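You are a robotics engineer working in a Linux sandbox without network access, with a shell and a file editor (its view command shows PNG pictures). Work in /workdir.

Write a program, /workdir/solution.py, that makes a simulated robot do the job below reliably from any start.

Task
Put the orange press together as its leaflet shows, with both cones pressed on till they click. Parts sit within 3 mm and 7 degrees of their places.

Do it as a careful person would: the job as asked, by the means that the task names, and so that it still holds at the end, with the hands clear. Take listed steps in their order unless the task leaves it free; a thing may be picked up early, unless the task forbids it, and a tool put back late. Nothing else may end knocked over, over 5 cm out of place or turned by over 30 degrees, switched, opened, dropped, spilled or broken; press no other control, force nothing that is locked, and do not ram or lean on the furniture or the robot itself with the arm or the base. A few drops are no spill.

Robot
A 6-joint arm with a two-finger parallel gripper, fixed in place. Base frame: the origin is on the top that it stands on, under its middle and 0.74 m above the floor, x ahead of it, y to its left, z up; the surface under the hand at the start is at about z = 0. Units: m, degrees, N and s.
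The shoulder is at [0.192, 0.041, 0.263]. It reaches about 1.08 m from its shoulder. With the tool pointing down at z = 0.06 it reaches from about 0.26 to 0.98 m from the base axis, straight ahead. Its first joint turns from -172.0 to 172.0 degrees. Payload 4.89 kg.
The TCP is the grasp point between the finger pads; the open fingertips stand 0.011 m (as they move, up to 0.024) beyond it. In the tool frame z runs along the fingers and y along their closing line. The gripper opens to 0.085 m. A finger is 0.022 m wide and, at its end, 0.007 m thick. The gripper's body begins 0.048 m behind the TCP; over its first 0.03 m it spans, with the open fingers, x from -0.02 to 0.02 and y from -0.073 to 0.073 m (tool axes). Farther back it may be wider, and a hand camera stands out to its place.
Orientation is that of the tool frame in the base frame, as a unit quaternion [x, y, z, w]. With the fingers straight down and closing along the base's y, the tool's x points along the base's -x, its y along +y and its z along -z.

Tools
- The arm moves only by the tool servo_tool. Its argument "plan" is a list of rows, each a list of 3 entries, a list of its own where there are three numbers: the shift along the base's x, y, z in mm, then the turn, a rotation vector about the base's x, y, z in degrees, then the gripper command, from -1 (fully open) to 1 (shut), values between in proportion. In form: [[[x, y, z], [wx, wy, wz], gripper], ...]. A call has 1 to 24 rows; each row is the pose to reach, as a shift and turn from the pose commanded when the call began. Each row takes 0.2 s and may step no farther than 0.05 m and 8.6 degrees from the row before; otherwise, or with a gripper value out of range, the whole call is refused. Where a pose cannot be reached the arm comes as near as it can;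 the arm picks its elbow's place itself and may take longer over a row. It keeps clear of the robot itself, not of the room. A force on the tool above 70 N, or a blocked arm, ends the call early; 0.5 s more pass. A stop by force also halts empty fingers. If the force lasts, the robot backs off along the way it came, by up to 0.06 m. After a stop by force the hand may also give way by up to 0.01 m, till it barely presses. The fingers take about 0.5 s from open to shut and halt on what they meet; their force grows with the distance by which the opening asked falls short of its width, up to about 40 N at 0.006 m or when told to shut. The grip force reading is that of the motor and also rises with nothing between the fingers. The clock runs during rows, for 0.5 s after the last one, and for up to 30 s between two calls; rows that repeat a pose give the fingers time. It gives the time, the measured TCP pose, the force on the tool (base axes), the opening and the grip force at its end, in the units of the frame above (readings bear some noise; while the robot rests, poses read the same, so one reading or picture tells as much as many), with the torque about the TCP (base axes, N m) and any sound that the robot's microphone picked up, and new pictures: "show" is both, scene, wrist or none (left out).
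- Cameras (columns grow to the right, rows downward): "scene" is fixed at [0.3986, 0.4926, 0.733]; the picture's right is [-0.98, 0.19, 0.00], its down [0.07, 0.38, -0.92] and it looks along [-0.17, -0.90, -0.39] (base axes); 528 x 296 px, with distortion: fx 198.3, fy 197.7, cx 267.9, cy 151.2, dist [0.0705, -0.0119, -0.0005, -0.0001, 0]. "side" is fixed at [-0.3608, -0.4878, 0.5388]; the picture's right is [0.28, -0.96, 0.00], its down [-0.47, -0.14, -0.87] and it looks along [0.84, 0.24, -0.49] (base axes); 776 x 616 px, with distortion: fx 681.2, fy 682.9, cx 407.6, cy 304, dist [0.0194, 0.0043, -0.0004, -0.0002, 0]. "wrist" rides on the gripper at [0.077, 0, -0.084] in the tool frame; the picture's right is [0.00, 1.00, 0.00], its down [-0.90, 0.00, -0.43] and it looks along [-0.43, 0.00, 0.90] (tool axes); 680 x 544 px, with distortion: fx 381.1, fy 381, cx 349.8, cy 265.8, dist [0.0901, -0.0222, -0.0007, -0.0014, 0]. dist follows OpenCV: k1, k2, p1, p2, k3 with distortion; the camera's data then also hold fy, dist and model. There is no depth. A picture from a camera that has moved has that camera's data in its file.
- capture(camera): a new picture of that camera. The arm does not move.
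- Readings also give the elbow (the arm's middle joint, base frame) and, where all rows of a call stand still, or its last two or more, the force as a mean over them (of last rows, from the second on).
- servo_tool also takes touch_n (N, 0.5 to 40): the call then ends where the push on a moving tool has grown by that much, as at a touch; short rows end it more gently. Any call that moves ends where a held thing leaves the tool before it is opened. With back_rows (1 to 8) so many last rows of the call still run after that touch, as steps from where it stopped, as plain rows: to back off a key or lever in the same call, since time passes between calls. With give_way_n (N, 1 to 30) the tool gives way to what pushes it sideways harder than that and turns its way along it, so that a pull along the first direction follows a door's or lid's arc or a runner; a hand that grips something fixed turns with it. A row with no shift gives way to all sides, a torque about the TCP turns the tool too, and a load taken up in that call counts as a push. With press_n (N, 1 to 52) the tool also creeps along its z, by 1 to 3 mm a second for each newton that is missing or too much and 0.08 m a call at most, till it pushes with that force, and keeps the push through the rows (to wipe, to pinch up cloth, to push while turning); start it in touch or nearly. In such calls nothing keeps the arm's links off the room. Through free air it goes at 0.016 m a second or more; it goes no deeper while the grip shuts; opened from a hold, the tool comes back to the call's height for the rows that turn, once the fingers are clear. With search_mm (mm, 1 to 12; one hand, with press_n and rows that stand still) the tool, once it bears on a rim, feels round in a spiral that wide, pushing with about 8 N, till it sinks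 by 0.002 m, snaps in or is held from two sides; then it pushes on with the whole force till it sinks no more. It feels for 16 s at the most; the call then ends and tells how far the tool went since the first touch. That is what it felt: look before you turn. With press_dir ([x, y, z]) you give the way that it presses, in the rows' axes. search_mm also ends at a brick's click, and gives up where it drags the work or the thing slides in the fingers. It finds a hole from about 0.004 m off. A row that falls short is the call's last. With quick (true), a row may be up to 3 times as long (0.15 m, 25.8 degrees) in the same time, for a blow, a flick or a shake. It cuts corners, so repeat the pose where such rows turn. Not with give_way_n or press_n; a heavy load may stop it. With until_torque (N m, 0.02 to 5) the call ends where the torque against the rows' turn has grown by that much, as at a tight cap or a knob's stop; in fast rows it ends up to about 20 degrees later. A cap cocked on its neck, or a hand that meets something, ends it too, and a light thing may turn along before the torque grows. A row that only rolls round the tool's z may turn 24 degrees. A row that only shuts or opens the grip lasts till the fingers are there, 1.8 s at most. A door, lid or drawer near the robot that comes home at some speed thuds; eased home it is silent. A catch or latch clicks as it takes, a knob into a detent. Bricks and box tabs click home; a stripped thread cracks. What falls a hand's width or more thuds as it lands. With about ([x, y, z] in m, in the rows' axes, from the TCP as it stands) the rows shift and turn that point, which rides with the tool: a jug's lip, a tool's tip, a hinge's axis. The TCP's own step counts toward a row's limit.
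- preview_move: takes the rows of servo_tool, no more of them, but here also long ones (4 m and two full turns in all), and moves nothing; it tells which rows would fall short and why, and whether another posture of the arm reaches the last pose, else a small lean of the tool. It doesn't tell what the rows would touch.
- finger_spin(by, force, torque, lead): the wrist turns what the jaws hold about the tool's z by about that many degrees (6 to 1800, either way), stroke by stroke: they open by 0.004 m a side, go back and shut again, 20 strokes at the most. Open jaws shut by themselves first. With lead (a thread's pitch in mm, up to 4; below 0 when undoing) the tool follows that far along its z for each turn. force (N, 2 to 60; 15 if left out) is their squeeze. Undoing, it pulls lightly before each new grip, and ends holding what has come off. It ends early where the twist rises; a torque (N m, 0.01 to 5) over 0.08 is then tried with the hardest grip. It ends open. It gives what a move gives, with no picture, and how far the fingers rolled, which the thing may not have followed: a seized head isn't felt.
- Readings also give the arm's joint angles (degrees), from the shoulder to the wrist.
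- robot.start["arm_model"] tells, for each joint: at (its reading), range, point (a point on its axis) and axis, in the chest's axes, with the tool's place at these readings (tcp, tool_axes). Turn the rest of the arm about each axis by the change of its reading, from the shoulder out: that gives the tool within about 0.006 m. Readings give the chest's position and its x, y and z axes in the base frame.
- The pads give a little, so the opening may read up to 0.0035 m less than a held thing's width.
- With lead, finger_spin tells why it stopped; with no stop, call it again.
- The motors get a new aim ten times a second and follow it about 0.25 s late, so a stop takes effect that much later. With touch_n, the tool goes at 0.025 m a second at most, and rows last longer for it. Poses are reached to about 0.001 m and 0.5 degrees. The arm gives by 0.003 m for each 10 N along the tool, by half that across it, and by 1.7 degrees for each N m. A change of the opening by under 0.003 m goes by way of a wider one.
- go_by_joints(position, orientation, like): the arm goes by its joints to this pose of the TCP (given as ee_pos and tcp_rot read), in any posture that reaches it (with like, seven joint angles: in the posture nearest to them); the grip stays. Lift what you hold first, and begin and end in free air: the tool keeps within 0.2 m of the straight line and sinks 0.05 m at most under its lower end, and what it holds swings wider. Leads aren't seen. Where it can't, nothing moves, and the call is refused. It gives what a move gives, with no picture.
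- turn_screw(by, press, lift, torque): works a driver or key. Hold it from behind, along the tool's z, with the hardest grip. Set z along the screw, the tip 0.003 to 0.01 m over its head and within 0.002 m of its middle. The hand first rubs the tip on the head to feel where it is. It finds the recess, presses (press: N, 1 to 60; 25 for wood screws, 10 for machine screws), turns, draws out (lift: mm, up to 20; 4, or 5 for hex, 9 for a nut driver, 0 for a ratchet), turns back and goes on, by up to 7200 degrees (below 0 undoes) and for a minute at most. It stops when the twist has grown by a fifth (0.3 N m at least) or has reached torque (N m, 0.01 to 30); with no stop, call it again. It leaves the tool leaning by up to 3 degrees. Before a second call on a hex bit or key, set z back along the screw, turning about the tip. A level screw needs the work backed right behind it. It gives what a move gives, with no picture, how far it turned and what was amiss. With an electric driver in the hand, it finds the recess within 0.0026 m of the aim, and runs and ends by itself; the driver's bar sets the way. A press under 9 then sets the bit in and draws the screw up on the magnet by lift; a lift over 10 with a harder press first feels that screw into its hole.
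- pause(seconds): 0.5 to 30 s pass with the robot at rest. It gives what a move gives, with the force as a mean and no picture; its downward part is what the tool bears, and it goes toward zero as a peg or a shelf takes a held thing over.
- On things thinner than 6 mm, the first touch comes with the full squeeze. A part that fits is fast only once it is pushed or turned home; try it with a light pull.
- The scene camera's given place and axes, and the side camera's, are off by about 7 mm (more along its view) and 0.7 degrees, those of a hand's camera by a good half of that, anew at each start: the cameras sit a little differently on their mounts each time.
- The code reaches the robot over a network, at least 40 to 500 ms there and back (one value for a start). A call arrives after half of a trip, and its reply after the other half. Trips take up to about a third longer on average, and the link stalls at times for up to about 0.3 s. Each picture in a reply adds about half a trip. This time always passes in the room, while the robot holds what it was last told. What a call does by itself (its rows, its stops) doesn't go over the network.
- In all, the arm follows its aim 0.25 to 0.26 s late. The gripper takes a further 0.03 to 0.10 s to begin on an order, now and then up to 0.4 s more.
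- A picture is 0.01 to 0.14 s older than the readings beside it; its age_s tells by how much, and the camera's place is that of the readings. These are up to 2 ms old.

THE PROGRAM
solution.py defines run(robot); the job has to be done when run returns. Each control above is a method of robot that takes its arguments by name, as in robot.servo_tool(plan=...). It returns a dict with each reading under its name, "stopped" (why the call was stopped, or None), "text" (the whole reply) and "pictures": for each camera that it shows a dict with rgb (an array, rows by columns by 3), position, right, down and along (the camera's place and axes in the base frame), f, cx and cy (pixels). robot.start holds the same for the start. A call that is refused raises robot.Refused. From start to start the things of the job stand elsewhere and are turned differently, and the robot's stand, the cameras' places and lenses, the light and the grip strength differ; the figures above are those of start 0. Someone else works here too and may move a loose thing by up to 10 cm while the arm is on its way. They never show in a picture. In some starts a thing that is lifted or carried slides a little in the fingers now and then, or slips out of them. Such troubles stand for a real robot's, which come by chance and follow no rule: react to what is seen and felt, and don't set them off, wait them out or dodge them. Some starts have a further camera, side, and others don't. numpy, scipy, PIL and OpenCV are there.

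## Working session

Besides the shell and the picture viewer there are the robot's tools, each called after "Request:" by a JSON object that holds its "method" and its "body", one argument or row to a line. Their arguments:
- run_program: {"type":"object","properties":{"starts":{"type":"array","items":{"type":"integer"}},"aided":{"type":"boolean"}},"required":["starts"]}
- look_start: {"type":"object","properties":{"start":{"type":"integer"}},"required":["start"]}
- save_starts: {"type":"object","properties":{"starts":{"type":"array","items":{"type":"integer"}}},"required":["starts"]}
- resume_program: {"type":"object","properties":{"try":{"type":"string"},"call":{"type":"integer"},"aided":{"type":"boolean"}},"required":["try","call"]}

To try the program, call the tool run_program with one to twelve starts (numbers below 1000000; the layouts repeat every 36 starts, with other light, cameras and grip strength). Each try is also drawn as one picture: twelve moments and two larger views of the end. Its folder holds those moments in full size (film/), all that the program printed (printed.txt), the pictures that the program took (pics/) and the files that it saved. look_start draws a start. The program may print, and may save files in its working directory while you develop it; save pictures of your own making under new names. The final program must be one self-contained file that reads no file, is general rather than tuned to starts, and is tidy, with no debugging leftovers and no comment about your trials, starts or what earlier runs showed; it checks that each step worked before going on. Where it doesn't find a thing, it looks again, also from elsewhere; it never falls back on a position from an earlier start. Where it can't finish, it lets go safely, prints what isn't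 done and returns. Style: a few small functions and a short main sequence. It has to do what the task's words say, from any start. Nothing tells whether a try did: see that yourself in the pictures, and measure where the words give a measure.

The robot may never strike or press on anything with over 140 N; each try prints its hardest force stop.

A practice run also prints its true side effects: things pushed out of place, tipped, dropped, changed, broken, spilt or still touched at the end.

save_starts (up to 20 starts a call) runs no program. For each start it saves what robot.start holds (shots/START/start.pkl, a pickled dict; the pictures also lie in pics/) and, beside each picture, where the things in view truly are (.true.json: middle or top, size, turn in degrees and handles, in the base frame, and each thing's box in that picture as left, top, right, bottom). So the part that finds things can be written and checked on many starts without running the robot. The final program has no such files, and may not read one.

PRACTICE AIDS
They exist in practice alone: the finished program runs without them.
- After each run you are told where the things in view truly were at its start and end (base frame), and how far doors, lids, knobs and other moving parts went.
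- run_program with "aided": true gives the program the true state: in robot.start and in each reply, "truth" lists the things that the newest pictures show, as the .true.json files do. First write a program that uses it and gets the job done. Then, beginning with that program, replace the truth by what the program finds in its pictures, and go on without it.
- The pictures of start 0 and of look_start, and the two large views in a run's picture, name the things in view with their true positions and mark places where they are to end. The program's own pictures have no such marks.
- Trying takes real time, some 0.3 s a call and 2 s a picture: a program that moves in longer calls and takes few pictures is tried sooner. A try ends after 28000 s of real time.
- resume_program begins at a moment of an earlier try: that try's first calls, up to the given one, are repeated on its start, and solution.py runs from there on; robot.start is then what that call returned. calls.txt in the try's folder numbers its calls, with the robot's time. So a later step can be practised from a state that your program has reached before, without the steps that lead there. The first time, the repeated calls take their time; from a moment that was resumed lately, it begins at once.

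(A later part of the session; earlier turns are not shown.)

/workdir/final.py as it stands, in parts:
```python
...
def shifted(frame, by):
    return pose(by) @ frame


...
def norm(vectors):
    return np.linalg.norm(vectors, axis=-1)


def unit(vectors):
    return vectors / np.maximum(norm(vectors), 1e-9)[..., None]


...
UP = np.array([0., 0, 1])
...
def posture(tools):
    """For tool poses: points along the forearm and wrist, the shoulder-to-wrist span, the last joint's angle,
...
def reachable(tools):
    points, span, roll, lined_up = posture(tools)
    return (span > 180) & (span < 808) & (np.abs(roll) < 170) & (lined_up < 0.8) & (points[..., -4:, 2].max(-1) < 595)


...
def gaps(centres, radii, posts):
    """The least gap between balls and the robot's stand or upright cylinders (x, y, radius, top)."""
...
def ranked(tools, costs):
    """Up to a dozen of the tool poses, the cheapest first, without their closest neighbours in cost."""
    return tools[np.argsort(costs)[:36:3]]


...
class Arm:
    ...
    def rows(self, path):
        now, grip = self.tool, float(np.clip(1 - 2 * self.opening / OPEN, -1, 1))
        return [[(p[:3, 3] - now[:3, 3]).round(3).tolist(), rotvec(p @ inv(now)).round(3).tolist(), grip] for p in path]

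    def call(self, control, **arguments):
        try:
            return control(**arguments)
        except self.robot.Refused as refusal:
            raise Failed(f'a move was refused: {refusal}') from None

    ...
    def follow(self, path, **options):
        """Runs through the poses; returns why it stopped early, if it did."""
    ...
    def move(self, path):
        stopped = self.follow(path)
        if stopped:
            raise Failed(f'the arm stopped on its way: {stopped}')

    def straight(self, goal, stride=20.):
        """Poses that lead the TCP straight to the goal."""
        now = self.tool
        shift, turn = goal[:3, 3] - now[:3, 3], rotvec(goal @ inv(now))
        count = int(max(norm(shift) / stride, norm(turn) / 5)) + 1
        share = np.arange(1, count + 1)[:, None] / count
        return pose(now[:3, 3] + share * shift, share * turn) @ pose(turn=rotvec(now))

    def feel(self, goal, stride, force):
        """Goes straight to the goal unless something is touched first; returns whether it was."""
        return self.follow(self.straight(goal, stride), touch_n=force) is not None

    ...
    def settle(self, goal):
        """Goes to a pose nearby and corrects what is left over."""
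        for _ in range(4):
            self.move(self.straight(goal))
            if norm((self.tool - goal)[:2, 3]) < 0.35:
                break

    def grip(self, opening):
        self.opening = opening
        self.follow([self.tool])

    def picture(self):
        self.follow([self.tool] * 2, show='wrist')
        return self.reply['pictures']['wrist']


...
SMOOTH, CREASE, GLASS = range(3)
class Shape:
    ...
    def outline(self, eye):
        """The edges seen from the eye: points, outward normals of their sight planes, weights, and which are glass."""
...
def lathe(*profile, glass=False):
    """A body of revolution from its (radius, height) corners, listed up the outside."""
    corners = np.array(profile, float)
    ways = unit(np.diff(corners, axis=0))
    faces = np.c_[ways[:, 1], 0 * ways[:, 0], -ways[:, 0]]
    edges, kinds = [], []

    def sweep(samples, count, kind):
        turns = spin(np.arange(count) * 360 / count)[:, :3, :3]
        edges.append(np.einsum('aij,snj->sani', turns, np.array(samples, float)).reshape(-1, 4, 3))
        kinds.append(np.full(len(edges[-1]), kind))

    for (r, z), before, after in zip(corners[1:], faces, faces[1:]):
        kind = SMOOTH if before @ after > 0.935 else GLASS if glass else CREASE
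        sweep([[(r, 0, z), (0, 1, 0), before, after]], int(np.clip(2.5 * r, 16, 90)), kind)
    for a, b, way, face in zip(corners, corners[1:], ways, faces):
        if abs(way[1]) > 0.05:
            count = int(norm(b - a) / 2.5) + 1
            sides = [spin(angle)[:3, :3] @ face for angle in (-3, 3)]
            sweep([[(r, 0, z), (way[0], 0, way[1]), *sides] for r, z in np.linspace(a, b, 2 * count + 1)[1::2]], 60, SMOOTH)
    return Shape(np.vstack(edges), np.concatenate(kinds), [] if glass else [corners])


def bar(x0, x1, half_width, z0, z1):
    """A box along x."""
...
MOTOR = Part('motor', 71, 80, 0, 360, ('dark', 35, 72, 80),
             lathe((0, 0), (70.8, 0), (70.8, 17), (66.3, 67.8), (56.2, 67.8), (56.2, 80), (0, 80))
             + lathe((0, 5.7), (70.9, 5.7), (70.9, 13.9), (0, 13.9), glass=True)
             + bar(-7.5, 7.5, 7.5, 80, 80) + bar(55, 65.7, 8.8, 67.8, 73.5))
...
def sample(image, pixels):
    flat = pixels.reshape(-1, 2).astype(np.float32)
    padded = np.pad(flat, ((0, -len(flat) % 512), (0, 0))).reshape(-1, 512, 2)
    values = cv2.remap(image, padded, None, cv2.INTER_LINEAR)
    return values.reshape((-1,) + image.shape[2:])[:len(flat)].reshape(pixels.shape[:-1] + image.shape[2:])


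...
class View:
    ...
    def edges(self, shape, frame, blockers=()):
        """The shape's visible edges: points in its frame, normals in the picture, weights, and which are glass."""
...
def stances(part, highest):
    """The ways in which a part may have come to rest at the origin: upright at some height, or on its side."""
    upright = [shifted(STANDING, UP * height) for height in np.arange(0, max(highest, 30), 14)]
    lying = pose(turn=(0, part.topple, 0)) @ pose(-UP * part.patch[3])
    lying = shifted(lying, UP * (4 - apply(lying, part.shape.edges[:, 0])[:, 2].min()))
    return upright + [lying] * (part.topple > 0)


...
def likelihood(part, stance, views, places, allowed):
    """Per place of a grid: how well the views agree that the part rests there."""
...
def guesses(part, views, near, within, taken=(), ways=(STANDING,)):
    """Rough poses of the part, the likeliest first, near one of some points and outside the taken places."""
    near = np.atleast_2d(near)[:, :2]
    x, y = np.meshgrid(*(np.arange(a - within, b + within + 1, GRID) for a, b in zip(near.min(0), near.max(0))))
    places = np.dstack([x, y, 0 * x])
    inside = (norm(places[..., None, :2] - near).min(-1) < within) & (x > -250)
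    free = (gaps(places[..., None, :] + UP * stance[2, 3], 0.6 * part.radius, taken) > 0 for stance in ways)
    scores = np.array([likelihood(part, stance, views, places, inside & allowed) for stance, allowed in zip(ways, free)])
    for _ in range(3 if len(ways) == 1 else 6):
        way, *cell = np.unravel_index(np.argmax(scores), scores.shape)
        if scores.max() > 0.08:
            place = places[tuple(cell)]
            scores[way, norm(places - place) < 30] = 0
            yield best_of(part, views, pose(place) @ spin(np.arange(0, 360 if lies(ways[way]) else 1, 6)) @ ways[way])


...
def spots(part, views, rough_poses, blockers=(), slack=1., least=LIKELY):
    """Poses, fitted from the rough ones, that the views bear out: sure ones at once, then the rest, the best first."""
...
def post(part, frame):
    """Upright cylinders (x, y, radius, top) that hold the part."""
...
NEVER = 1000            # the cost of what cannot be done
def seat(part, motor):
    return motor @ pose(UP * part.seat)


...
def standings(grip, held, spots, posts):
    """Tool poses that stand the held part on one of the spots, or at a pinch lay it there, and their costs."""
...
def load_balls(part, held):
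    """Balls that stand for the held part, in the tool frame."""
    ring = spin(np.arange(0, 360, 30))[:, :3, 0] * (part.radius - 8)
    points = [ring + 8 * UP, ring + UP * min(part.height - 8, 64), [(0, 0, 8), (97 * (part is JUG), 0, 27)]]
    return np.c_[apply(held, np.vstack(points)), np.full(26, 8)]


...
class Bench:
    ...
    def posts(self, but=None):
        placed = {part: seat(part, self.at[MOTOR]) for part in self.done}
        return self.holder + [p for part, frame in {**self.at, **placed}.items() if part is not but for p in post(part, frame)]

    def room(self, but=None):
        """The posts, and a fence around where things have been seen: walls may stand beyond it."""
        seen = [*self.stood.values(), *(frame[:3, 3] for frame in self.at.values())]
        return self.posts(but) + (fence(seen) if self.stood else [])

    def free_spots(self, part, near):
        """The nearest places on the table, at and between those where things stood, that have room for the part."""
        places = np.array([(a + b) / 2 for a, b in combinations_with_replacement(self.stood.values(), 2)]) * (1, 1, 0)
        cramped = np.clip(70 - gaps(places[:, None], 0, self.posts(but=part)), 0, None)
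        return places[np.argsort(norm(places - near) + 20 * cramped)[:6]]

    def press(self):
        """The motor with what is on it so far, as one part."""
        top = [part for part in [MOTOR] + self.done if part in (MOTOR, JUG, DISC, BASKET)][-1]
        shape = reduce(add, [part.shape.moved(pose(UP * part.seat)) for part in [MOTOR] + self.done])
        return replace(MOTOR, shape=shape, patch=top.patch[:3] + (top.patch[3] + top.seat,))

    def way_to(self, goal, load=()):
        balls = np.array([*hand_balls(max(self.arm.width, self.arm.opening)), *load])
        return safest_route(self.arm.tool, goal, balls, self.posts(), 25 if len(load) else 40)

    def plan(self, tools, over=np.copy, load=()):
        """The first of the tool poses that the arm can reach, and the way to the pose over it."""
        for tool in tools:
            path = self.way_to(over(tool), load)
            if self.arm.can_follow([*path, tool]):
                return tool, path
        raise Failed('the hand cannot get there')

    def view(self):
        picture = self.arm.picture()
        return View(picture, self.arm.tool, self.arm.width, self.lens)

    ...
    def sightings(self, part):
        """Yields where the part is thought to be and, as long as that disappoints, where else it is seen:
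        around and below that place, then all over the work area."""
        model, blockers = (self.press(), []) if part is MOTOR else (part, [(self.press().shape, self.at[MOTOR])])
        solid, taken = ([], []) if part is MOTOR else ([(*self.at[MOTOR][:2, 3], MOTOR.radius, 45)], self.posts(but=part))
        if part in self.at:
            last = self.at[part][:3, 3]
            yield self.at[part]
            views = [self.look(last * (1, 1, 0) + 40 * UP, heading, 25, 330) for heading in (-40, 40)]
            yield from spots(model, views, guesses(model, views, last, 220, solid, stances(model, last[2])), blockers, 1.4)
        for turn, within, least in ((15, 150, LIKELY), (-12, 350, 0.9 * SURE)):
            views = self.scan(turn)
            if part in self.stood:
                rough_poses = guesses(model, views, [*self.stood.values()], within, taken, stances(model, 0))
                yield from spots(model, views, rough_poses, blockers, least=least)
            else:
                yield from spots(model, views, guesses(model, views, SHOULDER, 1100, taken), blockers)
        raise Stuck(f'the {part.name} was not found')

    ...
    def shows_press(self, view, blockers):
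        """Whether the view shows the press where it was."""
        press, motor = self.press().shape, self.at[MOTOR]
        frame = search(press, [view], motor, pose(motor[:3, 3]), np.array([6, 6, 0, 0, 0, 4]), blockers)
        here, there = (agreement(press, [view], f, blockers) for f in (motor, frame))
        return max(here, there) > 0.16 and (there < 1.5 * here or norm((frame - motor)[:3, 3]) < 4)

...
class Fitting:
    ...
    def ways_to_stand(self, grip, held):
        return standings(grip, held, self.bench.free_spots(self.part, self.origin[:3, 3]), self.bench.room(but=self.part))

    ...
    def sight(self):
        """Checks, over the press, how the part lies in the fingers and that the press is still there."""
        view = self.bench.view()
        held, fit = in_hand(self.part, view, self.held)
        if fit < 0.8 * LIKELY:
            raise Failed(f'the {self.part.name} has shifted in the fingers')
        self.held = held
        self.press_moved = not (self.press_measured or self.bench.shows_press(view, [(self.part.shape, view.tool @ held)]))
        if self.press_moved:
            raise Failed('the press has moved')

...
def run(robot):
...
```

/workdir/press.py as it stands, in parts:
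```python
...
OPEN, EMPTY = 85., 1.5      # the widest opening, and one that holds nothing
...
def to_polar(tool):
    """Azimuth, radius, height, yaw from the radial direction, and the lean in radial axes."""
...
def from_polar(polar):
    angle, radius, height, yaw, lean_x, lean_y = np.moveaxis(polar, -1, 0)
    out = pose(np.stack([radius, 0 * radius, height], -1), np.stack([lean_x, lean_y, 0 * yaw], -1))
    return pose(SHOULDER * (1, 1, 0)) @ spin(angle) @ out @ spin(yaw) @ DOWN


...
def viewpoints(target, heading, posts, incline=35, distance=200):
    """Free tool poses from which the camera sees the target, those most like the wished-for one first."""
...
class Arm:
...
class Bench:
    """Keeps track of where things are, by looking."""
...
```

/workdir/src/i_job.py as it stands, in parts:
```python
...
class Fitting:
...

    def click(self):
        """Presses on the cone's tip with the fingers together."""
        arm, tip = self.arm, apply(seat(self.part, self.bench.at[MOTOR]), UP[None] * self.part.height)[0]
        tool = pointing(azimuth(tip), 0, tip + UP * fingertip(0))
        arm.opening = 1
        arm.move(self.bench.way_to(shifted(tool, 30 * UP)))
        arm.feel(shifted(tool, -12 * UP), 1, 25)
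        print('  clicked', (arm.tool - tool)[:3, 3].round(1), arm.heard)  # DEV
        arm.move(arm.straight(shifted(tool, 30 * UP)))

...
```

```bash
cd /workdir && cp -r src old/src_v4 && python3 - <<'E'
import re
def sub(f,a,b):
    s=open(f).read(); assert s.count(a)==1,(f,a,s.count(a)); open(f,'w').write(s.replace(a,b))
s=open('src/i_job.py').read()
i=s.index('    def click'); print(s[i:i+700])
E
awk 'length>125{print FILENAME": "FNR": "length": "$0}' src/*.py | grep -v "# DEV"
```

```text
    def click(self):
        """Presses on the cone's tip with the fingers together."""
        arm, tip = self.arm, apply(seat(self.part, self.bench.at[MOTOR]), UP[None] * self.part.height)[0]
        tool = pointing(azimuth(tip), 0, tip + UP * fingertip(0))
        arm.opening = 1
        arm.move(self.bench.way_to(shifted(tool, 30 * UP)))
        arm.feel(shifted(tool, -12 * UP), 1, 25)
        print('  clicked', (arm.tool - tool)[:3, 3].round(1), arm.heard)  # DEV
        arm.move(arm.straight(shifted(tool, 30 * UP)))

    def complete(self):
        """Works on the part until a look shows it in its place, and a cone has clicked."""
        bench, part = self.bench, self.part
        sel
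src/d_parts.py: 24: 127:            lathe((58, 0), (64.2, 0), (64.8, 16.2), (18.1, 16.2), (18.1, 44.2), (13.6, 44.2), (13.6, 66), (10.3, 66), (10.3, 0))
src/d_parts.py: 29: 128:                lathe((0, 12), (8.3, 12), (8.3, 67.5), (4.4, 67.5), (4.4, 93), (3, 96), (0, 96)) + bar(-5.5, 5.5, 5.5, 67.5, 80),
src/d_parts.py: 41: 135:              lathe((0, 0), (29.2, 0), (29.2, 2.3), (21.1, 2.3), (21.1, 14.6), (17.3, 24), (11.9, 32), (6.6, 38), (3, 40.8), (0, 41.5)),
src/e_view.py: 27: 128:         maps = cv2.initUndistortRectifyMap(matrix, np.array(picture['dist'], float), None, matrix, rgb.shape[1::-1], cv2.CV_32F)
src/e_view.py: 68: 129:             ridge = cv2.Canny(*[(strength * 1e4 * f(angle)).astype(np.int16) for f in (np.cos, np.sin)], 40, 60, L2gradient=True)
src/e_view.py: 92: 139:             contrast = norm(np.log((sample(self.image, around) + 1e-3) / (np.median(sample(self.image, patch), -2, keepdims=True) + 1e-3)))
src/f_fit.py: 42: 132:                 pairs.append((view, points, normals, pixels + offsets[:, None] * normals, weights * strengths / (strengths + 0.06)))
src/f_fit.py: 55: 135:             values[loose] -= np.linalg.solve((slopes * trust) @ slopes.T + np.diag(tie), slopes @ (trust * miss) + tie * values[loose])
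src/g_find.py: 129: 130:     x, y, *shift = np.linalg.lstsq(terms * weights[:, None], np.ravel([seen[:3, 3] for seen, _ in fits]) * weights, rcond=None)[0]
src/h_grasp.py: 31: 128:     return (yaw / 30) ** 2 + 0.3 * np.clip(235 - span, 0, None) + 0.2 * np.clip(span - 790, 0, None) + NEVER * ~reachable(tools)
src/h_grasp.py: 56: 127:     """Tool poses that take the part so that it can be put down again, and their costs; those like the tried ones cost more."""
src/h_grasp.py: 58: 132:     yaw, lean, deep, side = np.array(list(product(range(0, 360, 15), leans, (0.6 * grip.rescue, 1), {-grip.offset, grip.offset}))).T
src/i_job.py: 17: 127:         return self.holder + [p for part, frame in {**self.at, **placed}.items() if part is not but for p in post(part, frame)]
src/i_job.py: 217: 126:         """The tool pose that seats the held part (if steady, with little turning), and how far above it the part is clear."""
src/i_job.py: 267: 141:         tool, path = bench.plan(ranked(*self.ways_to_stand(self.grip, self.held)), partial(shifted, by=35 * UP), load_balls(part, self.held))
```

```bash
cd /workdir && awk 'length>120 && length<=125{print FILENAME": "FNR": "$0}' src/*.py | grep -v "# DEV"
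```

```text
src/b_arm.py: 57:     finger += [(x, side + 6, tip - 26, 6) for x in (-5, 5)] + [(0, side + 10, tip - 44, 14), (0, side / 2 + 32, -60, 20)]
src/b_arm.py: 151:     cost = np.abs(change) @ (0.5, 1, 0.25) + 2 * np.clip(25 - sight, 0, 40) + 0.5 * np.clip(240 - posture(tools)[1], 0, None)
src/b_arm.py: 184:         return 'would fall short' not in self.call(self.robot.preview_move, plan=self.rows(np.array(path)[some]))['text']
src/c_shape.py: 50:         (points, tangents, *faces), kinds, rays = self.edges[keep].transpose(1, 0, 2), self.kinds[keep], unit(rays[keep])
src/c_shape.py: 53:         normals = np.where((kinds == SMOOTH)[:, None], outward, across * np.sign((across * outward).sum(1) + 1e-9)[:, None])
src/c_shape.py: 78:             sweep([[(r, 0, z), (way[0], 0, way[1]), *sides] for r, z in np.linspace(a, b, 2 * count + 1)[1::2]], 60, SMOOTH)
src/e_view.py: 93:             tint = tint * np.clip(1.4 * np.clip(contrast / (0.2 if colour == 'white' else 0.7), 0, 1).mean(-1) - 0.3, 0, 1)
src/g_find.py: 59:     scores = np.array([likelihood(part, stance, views, places, inside & allowed) for stance, allowed in zip(ways, free)])
src/g_find.py: 143:         posts.append((x, y, radius + height / 2 * np.sin(lean), z + height / 2 * abs(np.cos(lean)) + radius * np.sin(lean)))
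src/h_grasp.py: 52:     return tools, cost + 6 * np.minimum(np.clip(askew - grip.part.rights, 0, None), 25 + np.abs(askew - grip.part.topple))
src/i_job.py: 83:         solid, taken = ([], []) if part is MOTOR else ([(*self.at[MOTOR][:2, 3], MOTOR.radius, 45)], self.posts(but=part))
src/i_job.py: 88:             yield from spots(model, views, guesses(model, views, last, 220, solid, stances(model, last[2])), blockers, 1.4)
src/i_job.py: 165:         return standings(grip, held, self.bench.free_spots(self.part, self.origin[:3, 3]), self.bench.room(but=self.part))
src/i_job.py: 232:         self.press_moved = not (self.press_measured or self.bench.shows_press(view, [(self.part.shape, view.tool @ held)]))
```

```bash
cd /workdir && python3 - <<'E'
def sub(f,a,b):
    f='src/'+f; s=open(f).read(); assert s.count(a)==1,(f,a,s.count(a)); open(f,'w').write(s.replace(a,b))
sub('i_job.py',"""        arm.move(self.bench.way_to(shifted(tool, 30 * UP)))
        arm.feel(shifted(tool, -12 * UP), 1, 25)
""","""        arm.move(self.bench.way_to(shifted(tool, 30 * UP)))
        arm.settle(shifted(tool, 10 * UP))
        arm.feel(shifted(tool, -9 * UP), 1.1, 22)
""")
sub('i_job.py',"        arm.move(arm.straight(shifted(tool, 30 * UP)))\n","        arm.follow(arm.straight(shifted(tool, 40 * UP)))\n")
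sub('d_parts.py',"""(13.6, 44.2), (13.6, 66), (10.3, 66), (10.3, 0))""","""(13.6, 44.2), (13.6, 66),
                 (10.3, 66), (10.3, 0))""")
sub('d_parts.py',"""(0, 96)) + bar(-5.5, 5.5, 5.5, 67.5, 80),""","""(0, 96))
               + bar(-5.5, 5.5, 5.5, 67.5, 80),""")
sub('d_parts.py',"""(11.9, 32), (6.6, 38), (3, 40.8), (0, 41.5)),""","""(11.9, 32), (6.6, 38),
                   (3, 40.8), (0, 41.5)),""")
sub('e_view.py',"""        maps = cv2.initUndistortRectifyMap(matrix, np.array(picture['dist'], float), None, matrix, rgb.shape[1::-1], cv2.CV_32F)
""","""        distortion = np.array(picture['dist'], float)
        maps = cv2.initUndistortRectifyMap(matrix, distortion, None, matrix, rgb.shape[1::-1], cv2.CV_32F)
""")
sub('e_view.py',"""            ridge = cv2.Canny(*[(strength * 1e4 * f(angle)).astype(np.int16) for f in (np.cos, np.sin)], 40, 60, L2gradient=True)
""","""            slopes = [(strength * 1e4 * f(angle)).astype(np.int16) for f in (np.cos, np.sin)]
            ridge = cv2.Canny(*slopes, 40, 60, L2gradient=True)
""")
sub('e_view.py',"""            contrast = norm(np.log((sample(self.image, around) + 1e-3) / (np.median(sample(self.image, patch), -2, keepdims=True) + 1e-3)))
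            tint = tint * np.clip(1.4 * np.clip(contrast / (0.2 if colour == 'white' else 0.7), 0, 1).mean(-1) - 0.3, 0, 1)
""","""            own = np.median(sample(self.image, patch), -2, keepdims=True) + 1e-3
            contrast = norm(np.log((sample(self.image, around) + 1e-3) / own)) / (0.2 if colour == 'white' else 0.7)
            tint = tint * np.clip(1.4 * np.clip(contrast, 0, 1).mean(-1) - 0.3, 0, 1)
""")
sub('f_fit.py',"""                pairs.append((view, points, normals, pixels + offsets[:, None] * normals, weights * strengths / (strengths + 0.06)))
""","""                weights = weights * strengths / (strengths + 0.06)
                pairs.append((view, points, normals, pixels + offsets[:, None] * normals, weights))
""")
sub('f_fit.py',"""            values[loose] -= np.linalg.solve((slopes * trust) @ slopes.T + np.diag(tie), slopes @ (trust * miss) + tie * values[loose])
""","""            pull = slopes @ (trust * miss) + tie * values[loose]
            values[loose] -= np.linalg.solve((slopes * trust) @ slopes.T + np.diag(tie), pull)
""")
sub('g_find.py',"""    x, y, *shift = np.linalg.lstsq(terms * weights[:, None], np.ravel([seen[:3, 3] for seen, _ in fits]) * weights, rcond=None)[0]
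""","""    places = np.ravel([seen[:3, 3] for seen, _ in fits])
    x, y, *shift = np.linalg.lstsq(terms * weights[:, None], places * weights, rcond=None)[0]
""")
sub('h_grasp.py',"""    return (yaw / 30) ** 2 + 0.3 * np.clip(235 - span, 0, None) + 0.2 * np.clip(span - 790, 0, None) + NEVER * ~reachable(tools)
""","""    strain = 0.3 * np.clip(235 - span, 0, None) + 0.2 * np.clip(span - 790, 0, None)
    return (yaw / 30) ** 2 + strain + NEVER * ~reachable(tools)
""")
sub('h_grasp.py','''"""Tool poses that take the part so that it can be put down again, and their costs; those like the tried ones cost more."""''','''"""Tool poses that take the part so that it can be put down again, and their costs; tried ones cost more."""''')
sub('h_grasp.py',"""    yaw, lean, deep, side = np.array(list(product(range(0, 360, 15), leans, (0.6 * grip.rescue, 1), {-grip.offset, grip.offset}))).T
""","""    choices = product(range(0, 360, 15), leans, (0.6 * grip.rescue, 1), {-grip.offset, grip.offset})
    yaw, lean, deep, side = np.array(list(choices)).T
""")
sub('i_job.py',"""        placed = {part: seat(part, self.at[MOTOR]) for part in self.done}
        return self.holder + [p for part, frame in {**self.at, **placed}.items() if part is not but for p in post(part, frame)]
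""","""        frames = {**self.at, **{part: seat(part, self.at[MOTOR]) for part in self.done}}
        return self.holder + [p for part, frame in frames.items() if part is not but for p in post(part, frame)]
""")
sub('i_job.py','''"""The tool pose that seats the held part (if steady, with little turning), and how far above it the part is clear."""''','''"""The tool pose that seats the held part (if steady, with little turning), and the lift that frees it."""''')
sub('i_job.py',"""        tool, path = bench.plan(ranked(*self.ways_to_stand(self.grip, self.held)), partial(shifted, by=35 * UP), load_balls(part, self.held))
""","""        tools = ranked(*self.ways_to_stand(self.grip, self.held))
        tool, path = bench.plan(tools, partial(shifted, by=35 * UP), load_balls(part, self.held))
""")
sub('b_arm.py',"""    finger += [(x, side + 6, tip - 26, 6) for x in (-5, 5)] + [(0, side + 10, tip - 44, 14), (0, side / 2 + 32, -60, 20)]
""","""    finger += [(x, side + 6, tip - 26, 6) for x in (-5, 5)]
    finger += [(0, side + 10, tip - 44, 14), (0, side / 2 + 32, -60, 20)]
""")
sub('b_arm.py',"""    cost = np.abs(change) @ (0.5, 1, 0.25) + 2 * np.clip(25 - sight, 0, 40) + 0.5 * np.clip(240 - posture(tools)[1], 0, None)
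""","""    cost = np.abs(change) @ (0.5, 1, 0.25) + 2 * np.clip(25 - sight, 0, 40)
    cost += 0.5 * np.clip(240 - posture(tools)[1], 0, None)
""")
sub('b_arm.py',"""        return 'would fall short' not in self.call(self.robot.preview_move, plan=self.rows(np.array(path)[some]))['text']
""","""        preview = self.call(self.robot.preview_move, plan=self.rows(np.array(path)[some]))
        return 'would fall short' not in preview['text']
""")
sub('c_shape.py',"""        (points, tangents, *faces), kinds, rays = self.edges[keep].transpose(1, 0, 2), self.kinds[keep], unit(rays[keep])
""","""        points, tangents, *faces = self.edges[keep].transpose(1, 0, 2)
        kinds, rays = self.kinds[keep], unit(rays[keep])
""")
sub('c_shape.py',"""        normals = np.where((kinds == SMOOTH)[:, None], outward, across * np.sign((across * outward).sum(1) + 1e-9)[:, None])
""","""        sides = np.sign((across * outward).sum(1, keepdims=True) + 1e-9)
        normals = np.where((kinds == SMOOTH)[:, None], outward, across * sides)
""")
sub('c_shape.py',"""            count = int(norm(b - a) / 2.5) + 1
""","""            stations = np.linspace(a, b, 2 * int(norm(b - a) / 2.5) + 3)[1::2]
""")
sub('c_shape.py',"for r, z in np.linspace(a, b, 2 * count + 1)[1::2]], 60, SMOOTH)","for r, z in stations], 60, SMOOTH)")
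sub('g_find.py',"""    free = (gaps(places[..., None, :] + UP * stance[2, 3], 0.6 * part.radius, taken) > 0 for stance in ways)
    scores = np.array([likelihood(part, stance, views, places, inside & allowed) for stance, allowed in zip(ways, free)])
""","""    free = (inside & (gaps(places[..., None, :] + UP * stance[2, 3], 0.6 * part.radius, taken) > 0) for stance in ways)
    scores = np.array([likelihood(part, stance, views, places, allowed) for stance, allowed in zip(ways, free)])
""")
sub('g_find.py',"""        posts.append((x, y, radius + height / 2 * np.sin(lean), z + height / 2 * abs(np.cos(lean)) + radius * np.sin(lean)))
""","""        top = z + height / 2 * abs(np.cos(lean)) + radius * np.sin(lean)
        posts.append((x, y, radius + height / 2 * np.sin(lean), top))
""")
sub('h_grasp.py',"""    return tools, cost + 6 * np.minimum(np.clip(askew - grip.part.rights, 0, None), 25 + np.abs(askew - grip.part.topple))
""","""    upright, lying = np.clip(askew - grip.part.rights, 0, None), 25 + np.abs(askew - grip.part.topple)
    return tools, cost + 6 * np.minimum(upright, lying)
""")
sub('i_job.py',"""        model, blockers = (self.press(), []) if part is MOTOR else (part, [(self.press().shape, self.at[MOTOR])])
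        solid, taken = ([], []) if part is MOTOR else ([(*self.at[MOTOR][:2, 3], MOTOR.radius, 45)], self.posts(but=part))
""","""        model, blockers, solid, taken = self.press(), [], [], []
        if part is not MOTOR:
            model, blockers = part, [(model.shape, self.at[MOTOR])]
            solid, taken = [(*self.at[MOTOR][:2, 3], MOTOR.radius, 45)], self.posts(but=part)
""")
sub('i_job.py',"""            yield from spots(model, views, guesses(model, views, last, 220, solid, stances(model, last[2])), blockers, 1.4)
""","""            rough_poses = guesses(model, views, last, 220, solid, stances(model, last[2]))
            yield from spots(model, views, rough_poses, blockers, 1.4)
""")
sub('i_job.py',"""        return standings(grip, held, self.bench.free_spots(self.part, self.origin[:3, 3]), self.bench.room(but=self.part))
""","""        places = self.bench.free_spots(self.part, self.origin[:3, 3])
        return standings(grip, held, places, self.bench.room(but=self.part))
""")
sub('i_job.py',"""        self.held = held
        self.press_moved = not (self.press_measured or self.bench.shows_press(view, [(self.part.shape, view.tool @ held)]))
""","""        self.held, blockers = held, [(self.part.shape, view.tool @ held)]
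        self.press_moved = not (self.press_measured or self.bench.shows_press(view, blockers))
""")
E
./final.sh; awk 'length>120{print FNR": "length}' final.py; python3 - <<'E'
import importlib.util, numpy as np, subprocess
open('/tmp/oldp.py','w').write(subprocess.run('cat /workdir/old/src_v4/*.py',shell=True,capture_output=True,text=True).stdout)
import sys; sys.path[:0]=['/tmp','/workdir']
import oldp, final
for a,b in zip([oldp.MOTOR]+oldp.PARTS,[final.MOTOR]+final.PARTS):
    assert np.allclose(a.shape.edges,b.shape.edges); e=np.array([150,40,200.])
    assert all(np.allclose(x,y) for x,y in zip(a.shape.outline(e),b.shape.outline(e)))
import ast
src=open('/workdir/final.py').read(); t=ast.parse(src)
names={n.id for n in ast.walk(t) if isinstance(n,ast.Name) and isinstance(n.ctx,ast.Load)}|{n.attr for n in ast.walk(t) if isinstance(n,ast.Attribute)}
defs=[n.name for n in ast.walk(t) if isinstance(n,(ast.FunctionDef,ast.ClassDef))]+[a.asname or a.name for n in ast.walk(t) if isinstance(n,(ast.Import,ast.ImportFrom)) for a in n.names]+[n.id for n in ast.walk(t) if isinstance(n,ast.Name) and isinstance(n.ctx,ast.Store)]
print('unused',sorted(set(defs)-names))
E
echo '{}' > faults.json; cp final.py solution.py
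```

```text
unused ['_', '__add__', '__init__', 'run']
```

Request:
{"method": "run_program", "body": {
  "starts": [123,124,125,126,127,128]
}}

```text
start 123: the program ran to its end; ended at 613 s after 327 calls; force stops 0; side effects: none; picture: runs/027_start123/film.png
truly, at the start (base frame, m): press motor middle [0.532, -0.325, 0.04], turned 175.0 degrees; juice jug middle [0.662, -0.14, 0.042], turned -174.0 degrees; drive spindle middle [0.376, -0.267, 0.056], turned 178.0 degrees; pulp disc middle [0.88, -0.386, 0.019], turned -179.0 degrees; strainer basket middle [0.357, -0.52, 0.025], turned 4.0 degrees; pulp sweeper middle [0.715, -0.394, 0.021], turned -159.0 degrees; dust cover middle [0.195, -0.277, 0.053], turned 178.0 degrees; small cone middle [0.31, -0.263, 0.029], turned -93.0 degrees; large cone middle [0.942, -0.168, 0.031], turned 70.0 degrees; parts board middle [0.273, -0.349, 0.016], turned 178.0 degrees
truly, at the end (base frame, m): press motor middle [0.532, -0.325, 0.04], turned 175.0 degrees; juice jug middle [0.514, -0.324, 0.104], turned 176.0 degrees; drive spindle middle [0.533, -0.326, 0.116], turned 176.0 degrees; pulp disc middle [0.532, -0.325, 0.123], turned 174.0 degrees; strainer basket middle [0.532, -0.325, 0.136], turned 31.0 degrees; pulp sweeper middle [0.533, -0.326, 0.137], turned 176.0 degrees; dust cover middle [0.532, -0.326, 0.188], turned -156.0 degrees; small cone middle [0.533, -0.326, 0.171], turned -128.0 degrees; large cone middle [0.533, -0.326, 0.179], turned 32.0 degrees; parts board middle [0.273, -0.349, 0.016], turned 178.0 degrees
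Trying again: the arm stopped on its way: out of reach.
The press is put together.

start 124: the program ran to its end; ended at 639 s after 353 calls; force stops 0; side effects: none; picture: runs/027_start124/film.png
truly, at the start (base frame, m): press motor middle [0.53, -0.334, 0.04], turned 180.0 degrees; juice jug middle [0.685, -0.133, 0.041], turned -5.0 degrees; drive spindle middle [0.364, -0.244, 0.056], turned -175.0 degrees; pulp disc middle [0.934, -0.302, 0.019], turned -45.0 degrees; strainer basket middle [0.365, -0.433, 0.027], turned -180.0 degrees; pulp sweeper middle [0.716, -0.399, 0.021], turned -157.0 degrees; dust cover middle [0.185, -0.274, 0.053], turned -175.0 degrees; small cone middle [0.121, -0.467, 0.029], turned 82.0 degrees; large cone middle [0.933, -0.158, 0.031], turned 44.0 degrees; parts board middle [0.271, -0.337, 0.016], turned -175.0 degrees
truly, at the end (base frame, m): press motor middle [0.53, -0.334, 0.04], turned 180.0 degrees; juice jug middle [0.511, -0.334, 0.104], turned 180.0 degrees; drive spindle middle [0.53, -0.334, 0.116], turned -180.0 degrees; pulp disc middle [0.53, -0.334, 0.123], turned -60.0 degrees; strainer basket middle [0.529, -0.334, 0.136], turned -150.0 degrees; pulp sweeper middle [0.531, -0.334, 0.137], turned -180.0 degrees; dust cover middle [0.53, -0.334, 0.188], turned -150.0 degrees; small cone middle [0.53, -0.334, 0.171], turned 146.0 degrees; large cone middle [0.53, -0.334, 0.179], turned -75.0 degrees; parts board middle [0.271, -0.337, 0.016], turned -175.0 degrees
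Trying again: the sweeper has moved.
Trying again: the fingers are empty.
The press is put together.

start 125: the program ran to its end; ended at 680 s after 359 calls; force stops 0; side effects: none; picture: runs/027_start125/film.png
truly, at the start (base frame, m): press motor middle [0.529, -0.334, 0.04], turned 176.0 degrees; juice jug middle [0.743, -0.158, 0.043], turned 15.0 degrees; drive spindle middle [0.372, -0.232, 0.056], turned 176.0 degrees; pulp disc middle [0.87, -0.393, 0.019], turned 180.0 degrees; strainer basket middle [0.286, -0.476, 0.025], turned -91.0 degrees; pulp sweeper middle [0.705, -0.397, 0.021], turned -160.0 degrees; dust cover middle [0.273, -0.203, 0.053], turned -92.0 degrees; small cone middle [0.141, -0.324, 0.029], turned -137.0 degrees; large cone middle [0.949, -0.193, 0.032], turned 3.0 degrees; parts board middle [0.266, -0.309, 0.016], turned 176.0 degrees; parts board middle [0.781, -0.312, 0.004], turned 180.0 degrees
truly, at the end (base frame, m): press motor middle [0.529, -0.334, 0.04], turned 176.0 degrees; juice jug middle [0.511, -0.333, 0.104], turned 176.0 degrees; drive spindle middle [0.529, -0.334, 0.116], turned 176.0 degrees; pulp disc middle [0.528, -0.334, 0.123], turned 176.0 degrees; strainer basket middle [0.529, -0.334, 0.136], turned -65.0 degrees; pulp sweeper middle [0.528, -0.334, 0.137], turned 176.0 degrees; dust cover middle [0.273, -0.203, 0.053], turned -92.0 degrees; small cone middle [0.529, -0.335, 0.171], turned -111.0 degrees; large cone middle [1.025, -0.152, 0.021], turned 122.0 degrees; parts board middle [0.266, -0.309, 0.016], turned 176.0 degrees
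Trying again: the fingers are empty.
Trying again: the fingers are empty.
Trying again: the hand cannot get there.
Trying again: the hand cannot get there.
Trying again: the hand cannot get there.
Trying again: the hand cannot get there.
Trying again: the hand cannot get there.
Trying again: the hand cannot get there.
Trying again: the hand cannot get there.
Trying again: the hand cannot get there.
Trying again: the hand cannot get there.
Trying again: the hand cannot get there.
Trying again: the hand cannot get there.
Stopped: the large cone could not be put on. Not in place: large cone, cover

start 126: the program ran to its end; ended at 551 s after 309 calls; force stops 0; side effects: none; picture: runs/027_start126/film.png
truly, at the start (base frame, m): press motor middle [0.53, -0.284, 0.04], turned 180.0 degrees; juice jug middle [0.733, -0.13, 0.043], turned 8.0 degrees; drive spindle middle [0.361, -0.22, 0.056], turned -177.0 degrees; pulp disc middle [0.874, -0.362, 0.019], turned -179.0 degrees; strainer basket middle [0.354, -0.44, 0.027], turned -8.0 degrees; pulp sweeper middle [0.695, -0.339, 0.021], turned 142.0 degrees; dust cover middle [0.26, -0.215, 0.053], turned 179.0 degrees; small cone middle [0.147, -0.403, 0.029], turned -141.0 degrees; large cone middle [1.022, -0.236, 0.026], turned 116.0 degrees; parts board middle [0.782, -0.284, 0.004], turned -179.0 degrees; orange press leaflet middle [0.783, -0.525, 0.133], turned -179.0 degrees; parts board middle [0.265, -0.31, 0.016], turned -177.0 degrees
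truly, at the end (base frame, m): press motor middle [0.53, -0.284, 0.04], turned 180.0 degrees; juice jug middle [0.512, -0.285, 0.104], turned -180.0 degrees; drive spindle middle [0.53, -0.284, 0.116], turned -180.0 degrees; pulp disc middle [0.529, -0.285, 0.123], turned 179.0 degrees; strainer basket middle [0.53, -0.284, 0.136], turned 21.0 degrees; pulp sweeper middle [0.53, -0.284, 0.137], turned -180.0 degrees; dust cover middle [0.53, -0.284, 0.188], turned 179.0 degrees; small cone middle [0.53, -0.284, 0.171], turned -82.0 degrees; large cone middle [0.53, -0.284, 0.179], turned 86.0 degrees; parts board middle [0.265, -0.31, 0.016], turned -177.0 degrees
The press is put together.

start 127: the program ran to its end; ended at 599 s after 297 calls; force stops 0; side effects: none; picture: runs/027_start127/film.png
truly, at the start (base frame, m): press motor middle [0.53, -0.334, 0.04], turned 180.0 degrees; juice jug middle [0.728, -0.266, 0.044], turned 178.0 degrees; drive spindle middle [0.375, -0.249, 0.056], turned -180.0 degrees; pulp disc middle [0.921, -0.385, 0.019], turned 90.0 degrees; strainer basket middle [0.145, -0.482, 0.027], turned 149.0 degrees; pulp sweeper middle [0.707, -0.421, 0.021], turned -162.0 degrees; dust cover middle [0.195, -0.264, 0.053], turned 180.0 degrees; small cone middle [0.433, -0.136, 0.021], turned 32.0 degrees; large cone middle [0.884, -0.17, 0.03], turned -136.0 degrees
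truly, at the end (base frame, m): press motor middle [0.53, -0.334, 0.04], turned 180.0 degrees; juice jug middle [0.512, -0.333, 0.104], turned 180.0 degrees; drive spindle middle [0.53, -0.334, 0.116], turned -180.0 degrees; pulp disc middle [0.53, -0.332, 0.123], turned 89.0 degrees; strainer basket middle [0.53, -0.333, 0.136], turned -151.0 degrees; pulp sweeper middle [0.529, -0.335, 0.137], turned -180.0 degrees; dust cover middle [0.531, -0.334, 0.188], turned -150.0 degrees; small cone middle [0.53, -0.334, 0.171], turned 2.0 degrees; large cone middle [0.53, -0.334, 0.179], turned -107.0 degrees; parts board middle [0.275, -0.334, 0.016], turned 180.0 degrees
The press is put together.

start 128: the program ran to its end; ended at 491 s after 365 calls; force stops 0; side effects: none; picture: runs/027_start128/film.png
truly, at the start (base frame, m): press motor middle [0.428, -0.351, 0.04], turned 178.0 degrees; juice jug middle [0.569, -0.155, 0.042], turned -172.0 degrees; drive spindle middle [0.27, -0.267, 0.056], turned -178.0 degrees; pulp disc middle [0.841, -0.355, 0.019], turned -3.0 degrees; strainer basket middle [0.228, -0.461, 0.027], turned 1.0 degrees; pulp sweeper middle [0.658, -0.341, 0.021], turned 8.0 degrees; dust cover middle [0.091, -0.289, 0.053], turned -178.0 degrees; small cone middle [0.071, -0.405, 0.029], turned -86.0 degrees; large cone middle [0.846, -0.237, 0.034], turned 158.0 degrees; parts board middle [0.173, -0.356, 0.016], turned -178.0 degrees
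truly, at the end (base frame, m): press motor middle [0.428, -0.351, 0.04], turned 178.0 degrees; juice jug middle [0.41, -0.351, 0.104], turned 178.0 degrees; drive spindle middle [0.428, -0.352, 0.116], turned -92.0 degrees; pulp disc middle [0.427, -0.351, 0.123], turned -28.0 degrees; strainer basket middle [0.429, -0.352, 0.136], turned 26.0 degrees; pulp sweeper middle [0.428, -0.351, 0.137], turned -2.0 degrees; dust cover middle [0.091, -0.289, 0.053], turned -178.0 degrees; small cone middle [0.072, -0.406, 0.029], turned -83.0 degrees; large cone middle [0.846, -0.237, 0.034], turned 158.0 degrees; parts board middle [0.173, -0.356, 0.016], turned -178.0 degrees
Trying again: the arm stopped on its way: out of reach.
Trying again: the hand cannot get there.
Trying again: the hand cannot get there.
Trying again: the hand cannot get there.
Trying again: the hand cannot get there.
Trying again: the hand cannot get there.
Trying again: the hand cannot get there.
Trying again: the hand cannot get there.
Trying again: the hand cannot get there.
Trying again: the hand cannot get there.
Trying again: the hand cannot get there.
Trying again: the hand cannot get there.
Stopped: the small cone could not be put on. Not in place: small cone, large cone, cover
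```

View /workdir/runs/027_start128/film.png

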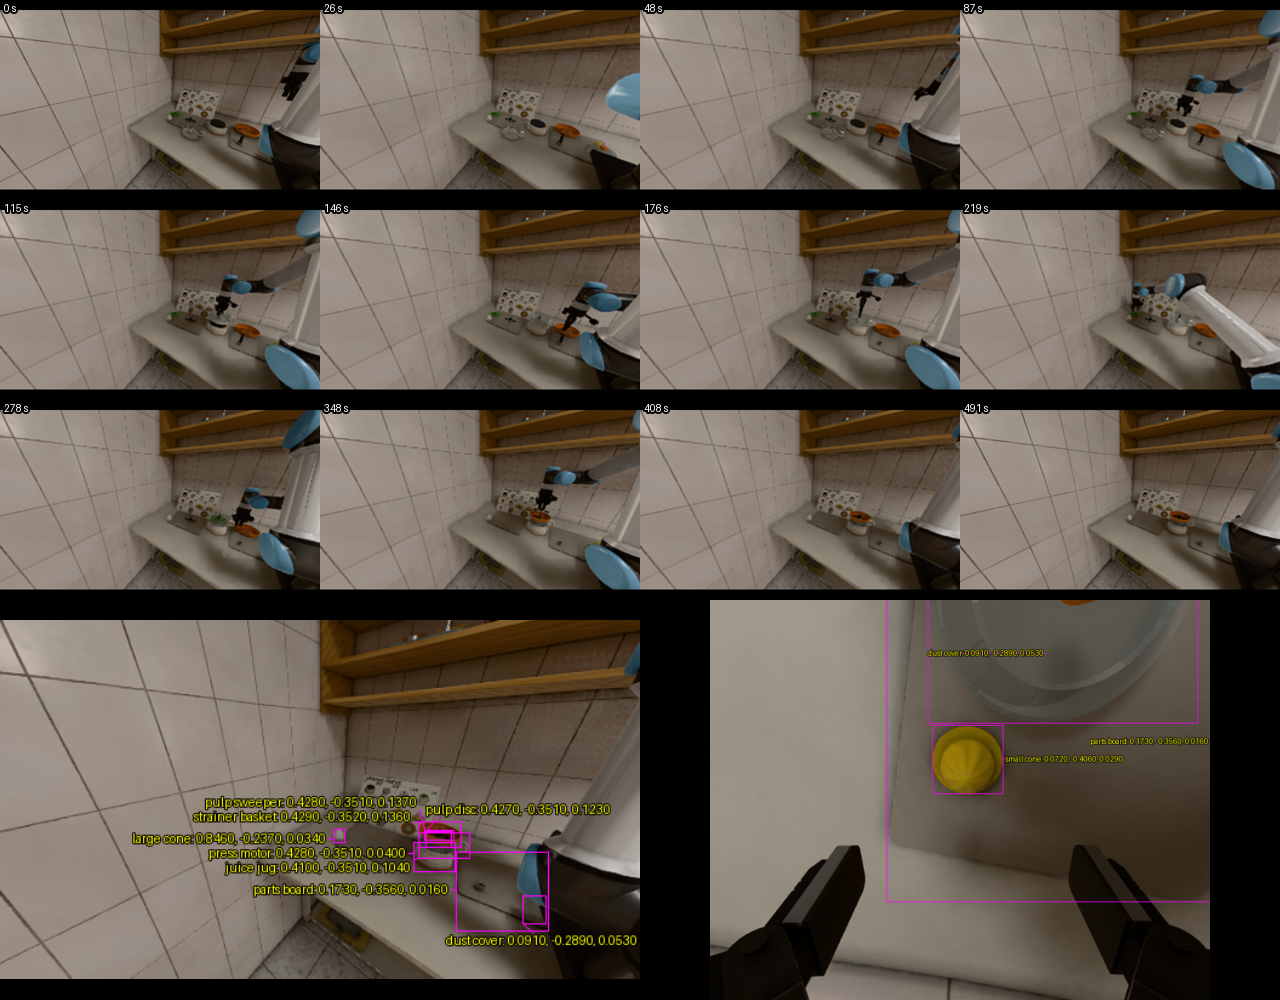

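```bash
cd /workdir && ls runs/027_start128/pics | tail -8; ls runs/027_start128/pics | wc -l; grep -n "" runs/027_start128/calls.txt | sed -n '205,250p' | cut -c1-220; cat tl.py
```

```text
221_wrist.json
221_wrist.png
224_wrist.json
224_wrist.png
231_wrist.json
231_wrist.png
234_wrist.json
234_wrist.png
104
205:205 404.6 s servo_tool
206:206 406.3 s servo_tool
207:207 408.4 s servo_tool
208:208 409.9 s servo_tool
209:209 411.0 s servo_tool
210:210 411.9 s servo_tool
211:211 412.4 s preview_move
212:212 413.0 s preview_move
213:213 413.5 s preview_move
214:214 413.9 s preview_move
215:215 414.3 s preview_move
216:216 414.8 s preview_move
217:217 415.2 s preview_move
218:218 415.6 s preview_move
219:219 416.1 s preview_move
220:220 416.6 s preview_move
221:221 417.0 s preview_move
222:222 417.6 s preview_move
223:223 418.7 s servo_tool
224:224 419.6 s servo_tool
225:225 420.2 s preview_move
226:226 420.9 s preview_move
227:227 421.4 s preview_move
228:228 421.7 s preview_move
229:229 422.2 s preview_move
230:230 422.6 s preview_move
231:231 423.0 s preview_move
232:232 423.4 s preview_move
233:233 423.9 s preview_move
234:234 424.4 s preview_move
235:235 424.9 s preview_move
236:236 425.3 s preview_move
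237:237 426.2 s servo_tool
238:238 427.1 s servo_tool
239:239 427.5 s preview_move
240:240 428.0 s preview_move
241:241 428.5 s preview_move
242:242 428.9 s preview_move
243:243 429.4 s preview_move
244:244 429.9 s preview_move
245:245 430.4 s preview_move
246:246 430.8 s preview_move
247:247 431.3 s preview_move
248:248 431.8 s preview_move
249:249 432.3 s preview_move
250:250 432.8 s preview_move
import dev,numpy as np,press,re
from press import *
np.set_printoptions(suppress=True,precision=2,linewidth=200)
def tool(r): return pose(1000*np.array(r['ee_pos']),Rotation.from_quat(r['tcp_rot']).as_rotvec(degrees=True))
def load(d):
    L=[l for l in open(d+'/out.txt') if l.startswith('lens')][0]; lens=np.array([float(x) for x in re.findall(r'-?\d+\.?\d*',L)[:7]])
    S={s['n']:s for s in dev.shots(d+'/log')}
    return S,lambda n:View(S[n]['pictures']['wrist'],tool(S[n]),1000*S[n]['width'],lens)
```

```bash
cd /workdir && cat > solution.py <<'E'
import sys; sys.path.insert(0,'/workdir')
from press import *
def run(robot):
    np.set_printoptions(suppress=True,precision=1,linewidth=200)
    arm=Arm(robot); arm.grip(OPEN); print(arm.reply['text'][:700])
    print(to_polar(arm.tool), posture(arm.tool)[1:])
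    b=Bench(arm)
    for goal in (shifted(arm.tool,UP*1), shifted(arm.tool,-UP*30), viewpoints(np.array([72,-406,28.]),-40,[])[0]):
        p=b.way_to(goal); print(to_polar(goal),len(p)); some=np.unique(np.linspace(0,len(p)-1,24).round().astype(int))
        print(robot.preview_move(plan=arm.rows(p[some]))['text'][:600])
E
```

```text
(no output)
```

Request:
{"method": "resume_program", "body": {
  "try": "027_start128",
  "call": 210
}}

```text
start 128: the program ran to its end; ended at 408 s after 4 calls; force stops 0; side effects: none; picture: runs/028_start128/film.png
truly, at the start (base frame, m): press motor middle [0.428, -0.351, 0.04], turned 178.0 degrees; juice jug middle [0.569, -0.155, 0.042], turned -172.0 degrees; drive spindle middle [0.27, -0.267, 0.056], turned -178.0 degrees; pulp disc middle [0.841, -0.355, 0.019], turned -3.0 degrees; strainer basket middle [0.228, -0.461, 0.027], turned 1.0 degrees; pulp sweeper middle [0.658, -0.341, 0.021], turned 8.0 degrees; dust cover middle [0.091, -0.289, 0.053], turned -178.0 degrees; small cone middle [0.071, -0.405, 0.029], turned -86.0 degrees; large cone middle [0.846, -0.237, 0.034], turned 158.0 degrees; parts board middle [0.173, -0.356, 0.016], turned -178.0 degrees
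truly, at the end (base frame, m): press motor middle [0.428, -0.351, 0.04], turned 178.0 degrees; juice jug middle [0.41, -0.351, 0.104], turned 178.0 degrees; drive spindle middle [0.428, -0.351, 0.116], turned -93.0 degrees; pulp disc middle [0.428, -0.351, 0.123], turned -30.0 degrees; strainer basket middle [0.429, -0.351, 0.136], turned 26.0 degrees; pulp sweeper middle [0.428, -0.351, 0.137], turned -3.0 degrees; dust cover middle [0.091, -0.289, 0.053], turned -178.0 degrees; small cone middle [0.071, -0.406, 0.029], turned -90.0 degrees; large cone middle [0.846, -0.237, 0.034], turned 158.0 degrees; parts board middle [0.173, -0.356, 0.016], turned -178.0 degrees
time: 407.0
ee_pos: [0.0713, -0.4046, 0.1379]
tcp_rot: [0.609, 0.793, -0.003, 0.001]
wrist_force: [-0.6, -0.5, -0.7]
mean force: [-0.03, 0.09, 0.01]
moment: [-0.03, -0.01, 0.02]
width: 0.0852
gripper_force: 0.1
joint angles: [-107.7, 5.0, 0.0, 136.6, 141.9, 90.0, -32.6]
elbow: [0.055, -0.0387, 0.6842]
joints allow a turn about the tool's z of: [0.0, -140.0]
chest position: [-0.0, 0.0, 0.2631]
chest axes: [[1.0, 0.0, 0.0], [0.0, 1.0, 0.0], [0.0, 0.0, 1.0]]
[-88.4 404.8 137.9  13.4  -0.1  -0.3] (np.float64(303.88791237855406), np.float64(32.53116365083518), np.float64(0.00016676416866133904))
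[-88.4 404.8 138.9  13.4  -0.1  -0.3] 1
every row is in reach
[-88.4 404.8 107.9  13.4  -0.1  -0.3] 1
every row is in reach
[-86.8 394.  134.9 -41.5 -11.6 -13.1] 8
would fall short: row 1, 2, 3, 4, 5, 6, 7, 8 (row 1: the arm would meet the robot's body; short by 0.002 m and 7.0 degrees; another posture of the arm reaches the last pose)
```

```bash
cd /workdir && cat > solution.py <<'E'
import sys; sys.path.insert(0,'/workdir')
from press import *
def run(robot):
    np.set_printoptions(suppress=True,precision=1,linewidth=200)
    arm=Arm(robot); arm.grip(OPEN); p0=to_polar(arm.tool)
    print(arm.reply['text'][700:])
    def pv(name,*polars):
        path=[]; a=p0
        for b in polars: path+=list(from_polar(np.linspace(a,b,9)[1:])); a=b
        print(name, robot.preview_move(plan=arm.rows(path))['text'][:200])
    for d in ([0,0,0,-40,0,0],[0,0,0,40,0,0],[0,40,0,0,0,0],[0,-40,0,0,0,0],[0,0,40,0,0,0],[0,0,-40,0,0,0],[20,0,0,0,0,0],[-20,0,0,0,0,0],[0,0,0,0,0,15],[0,0,0,0,0,-15],[0,0,0,0,15,0],[0,0,0,0,-15,0]):
        pv(str(d),p0+d)
    for d in ([0,40,0,0,0,0],[0,0,40,0,0,0],[0,0,-40,0,0,0],[20,0,0,0,0,0],[-10,0,0,0,0,0]):
        pv(str(d)+' then yaw',p0+d,p0+d+[0,0,0,-64,0,0])
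E
```

```text
(no output)
```

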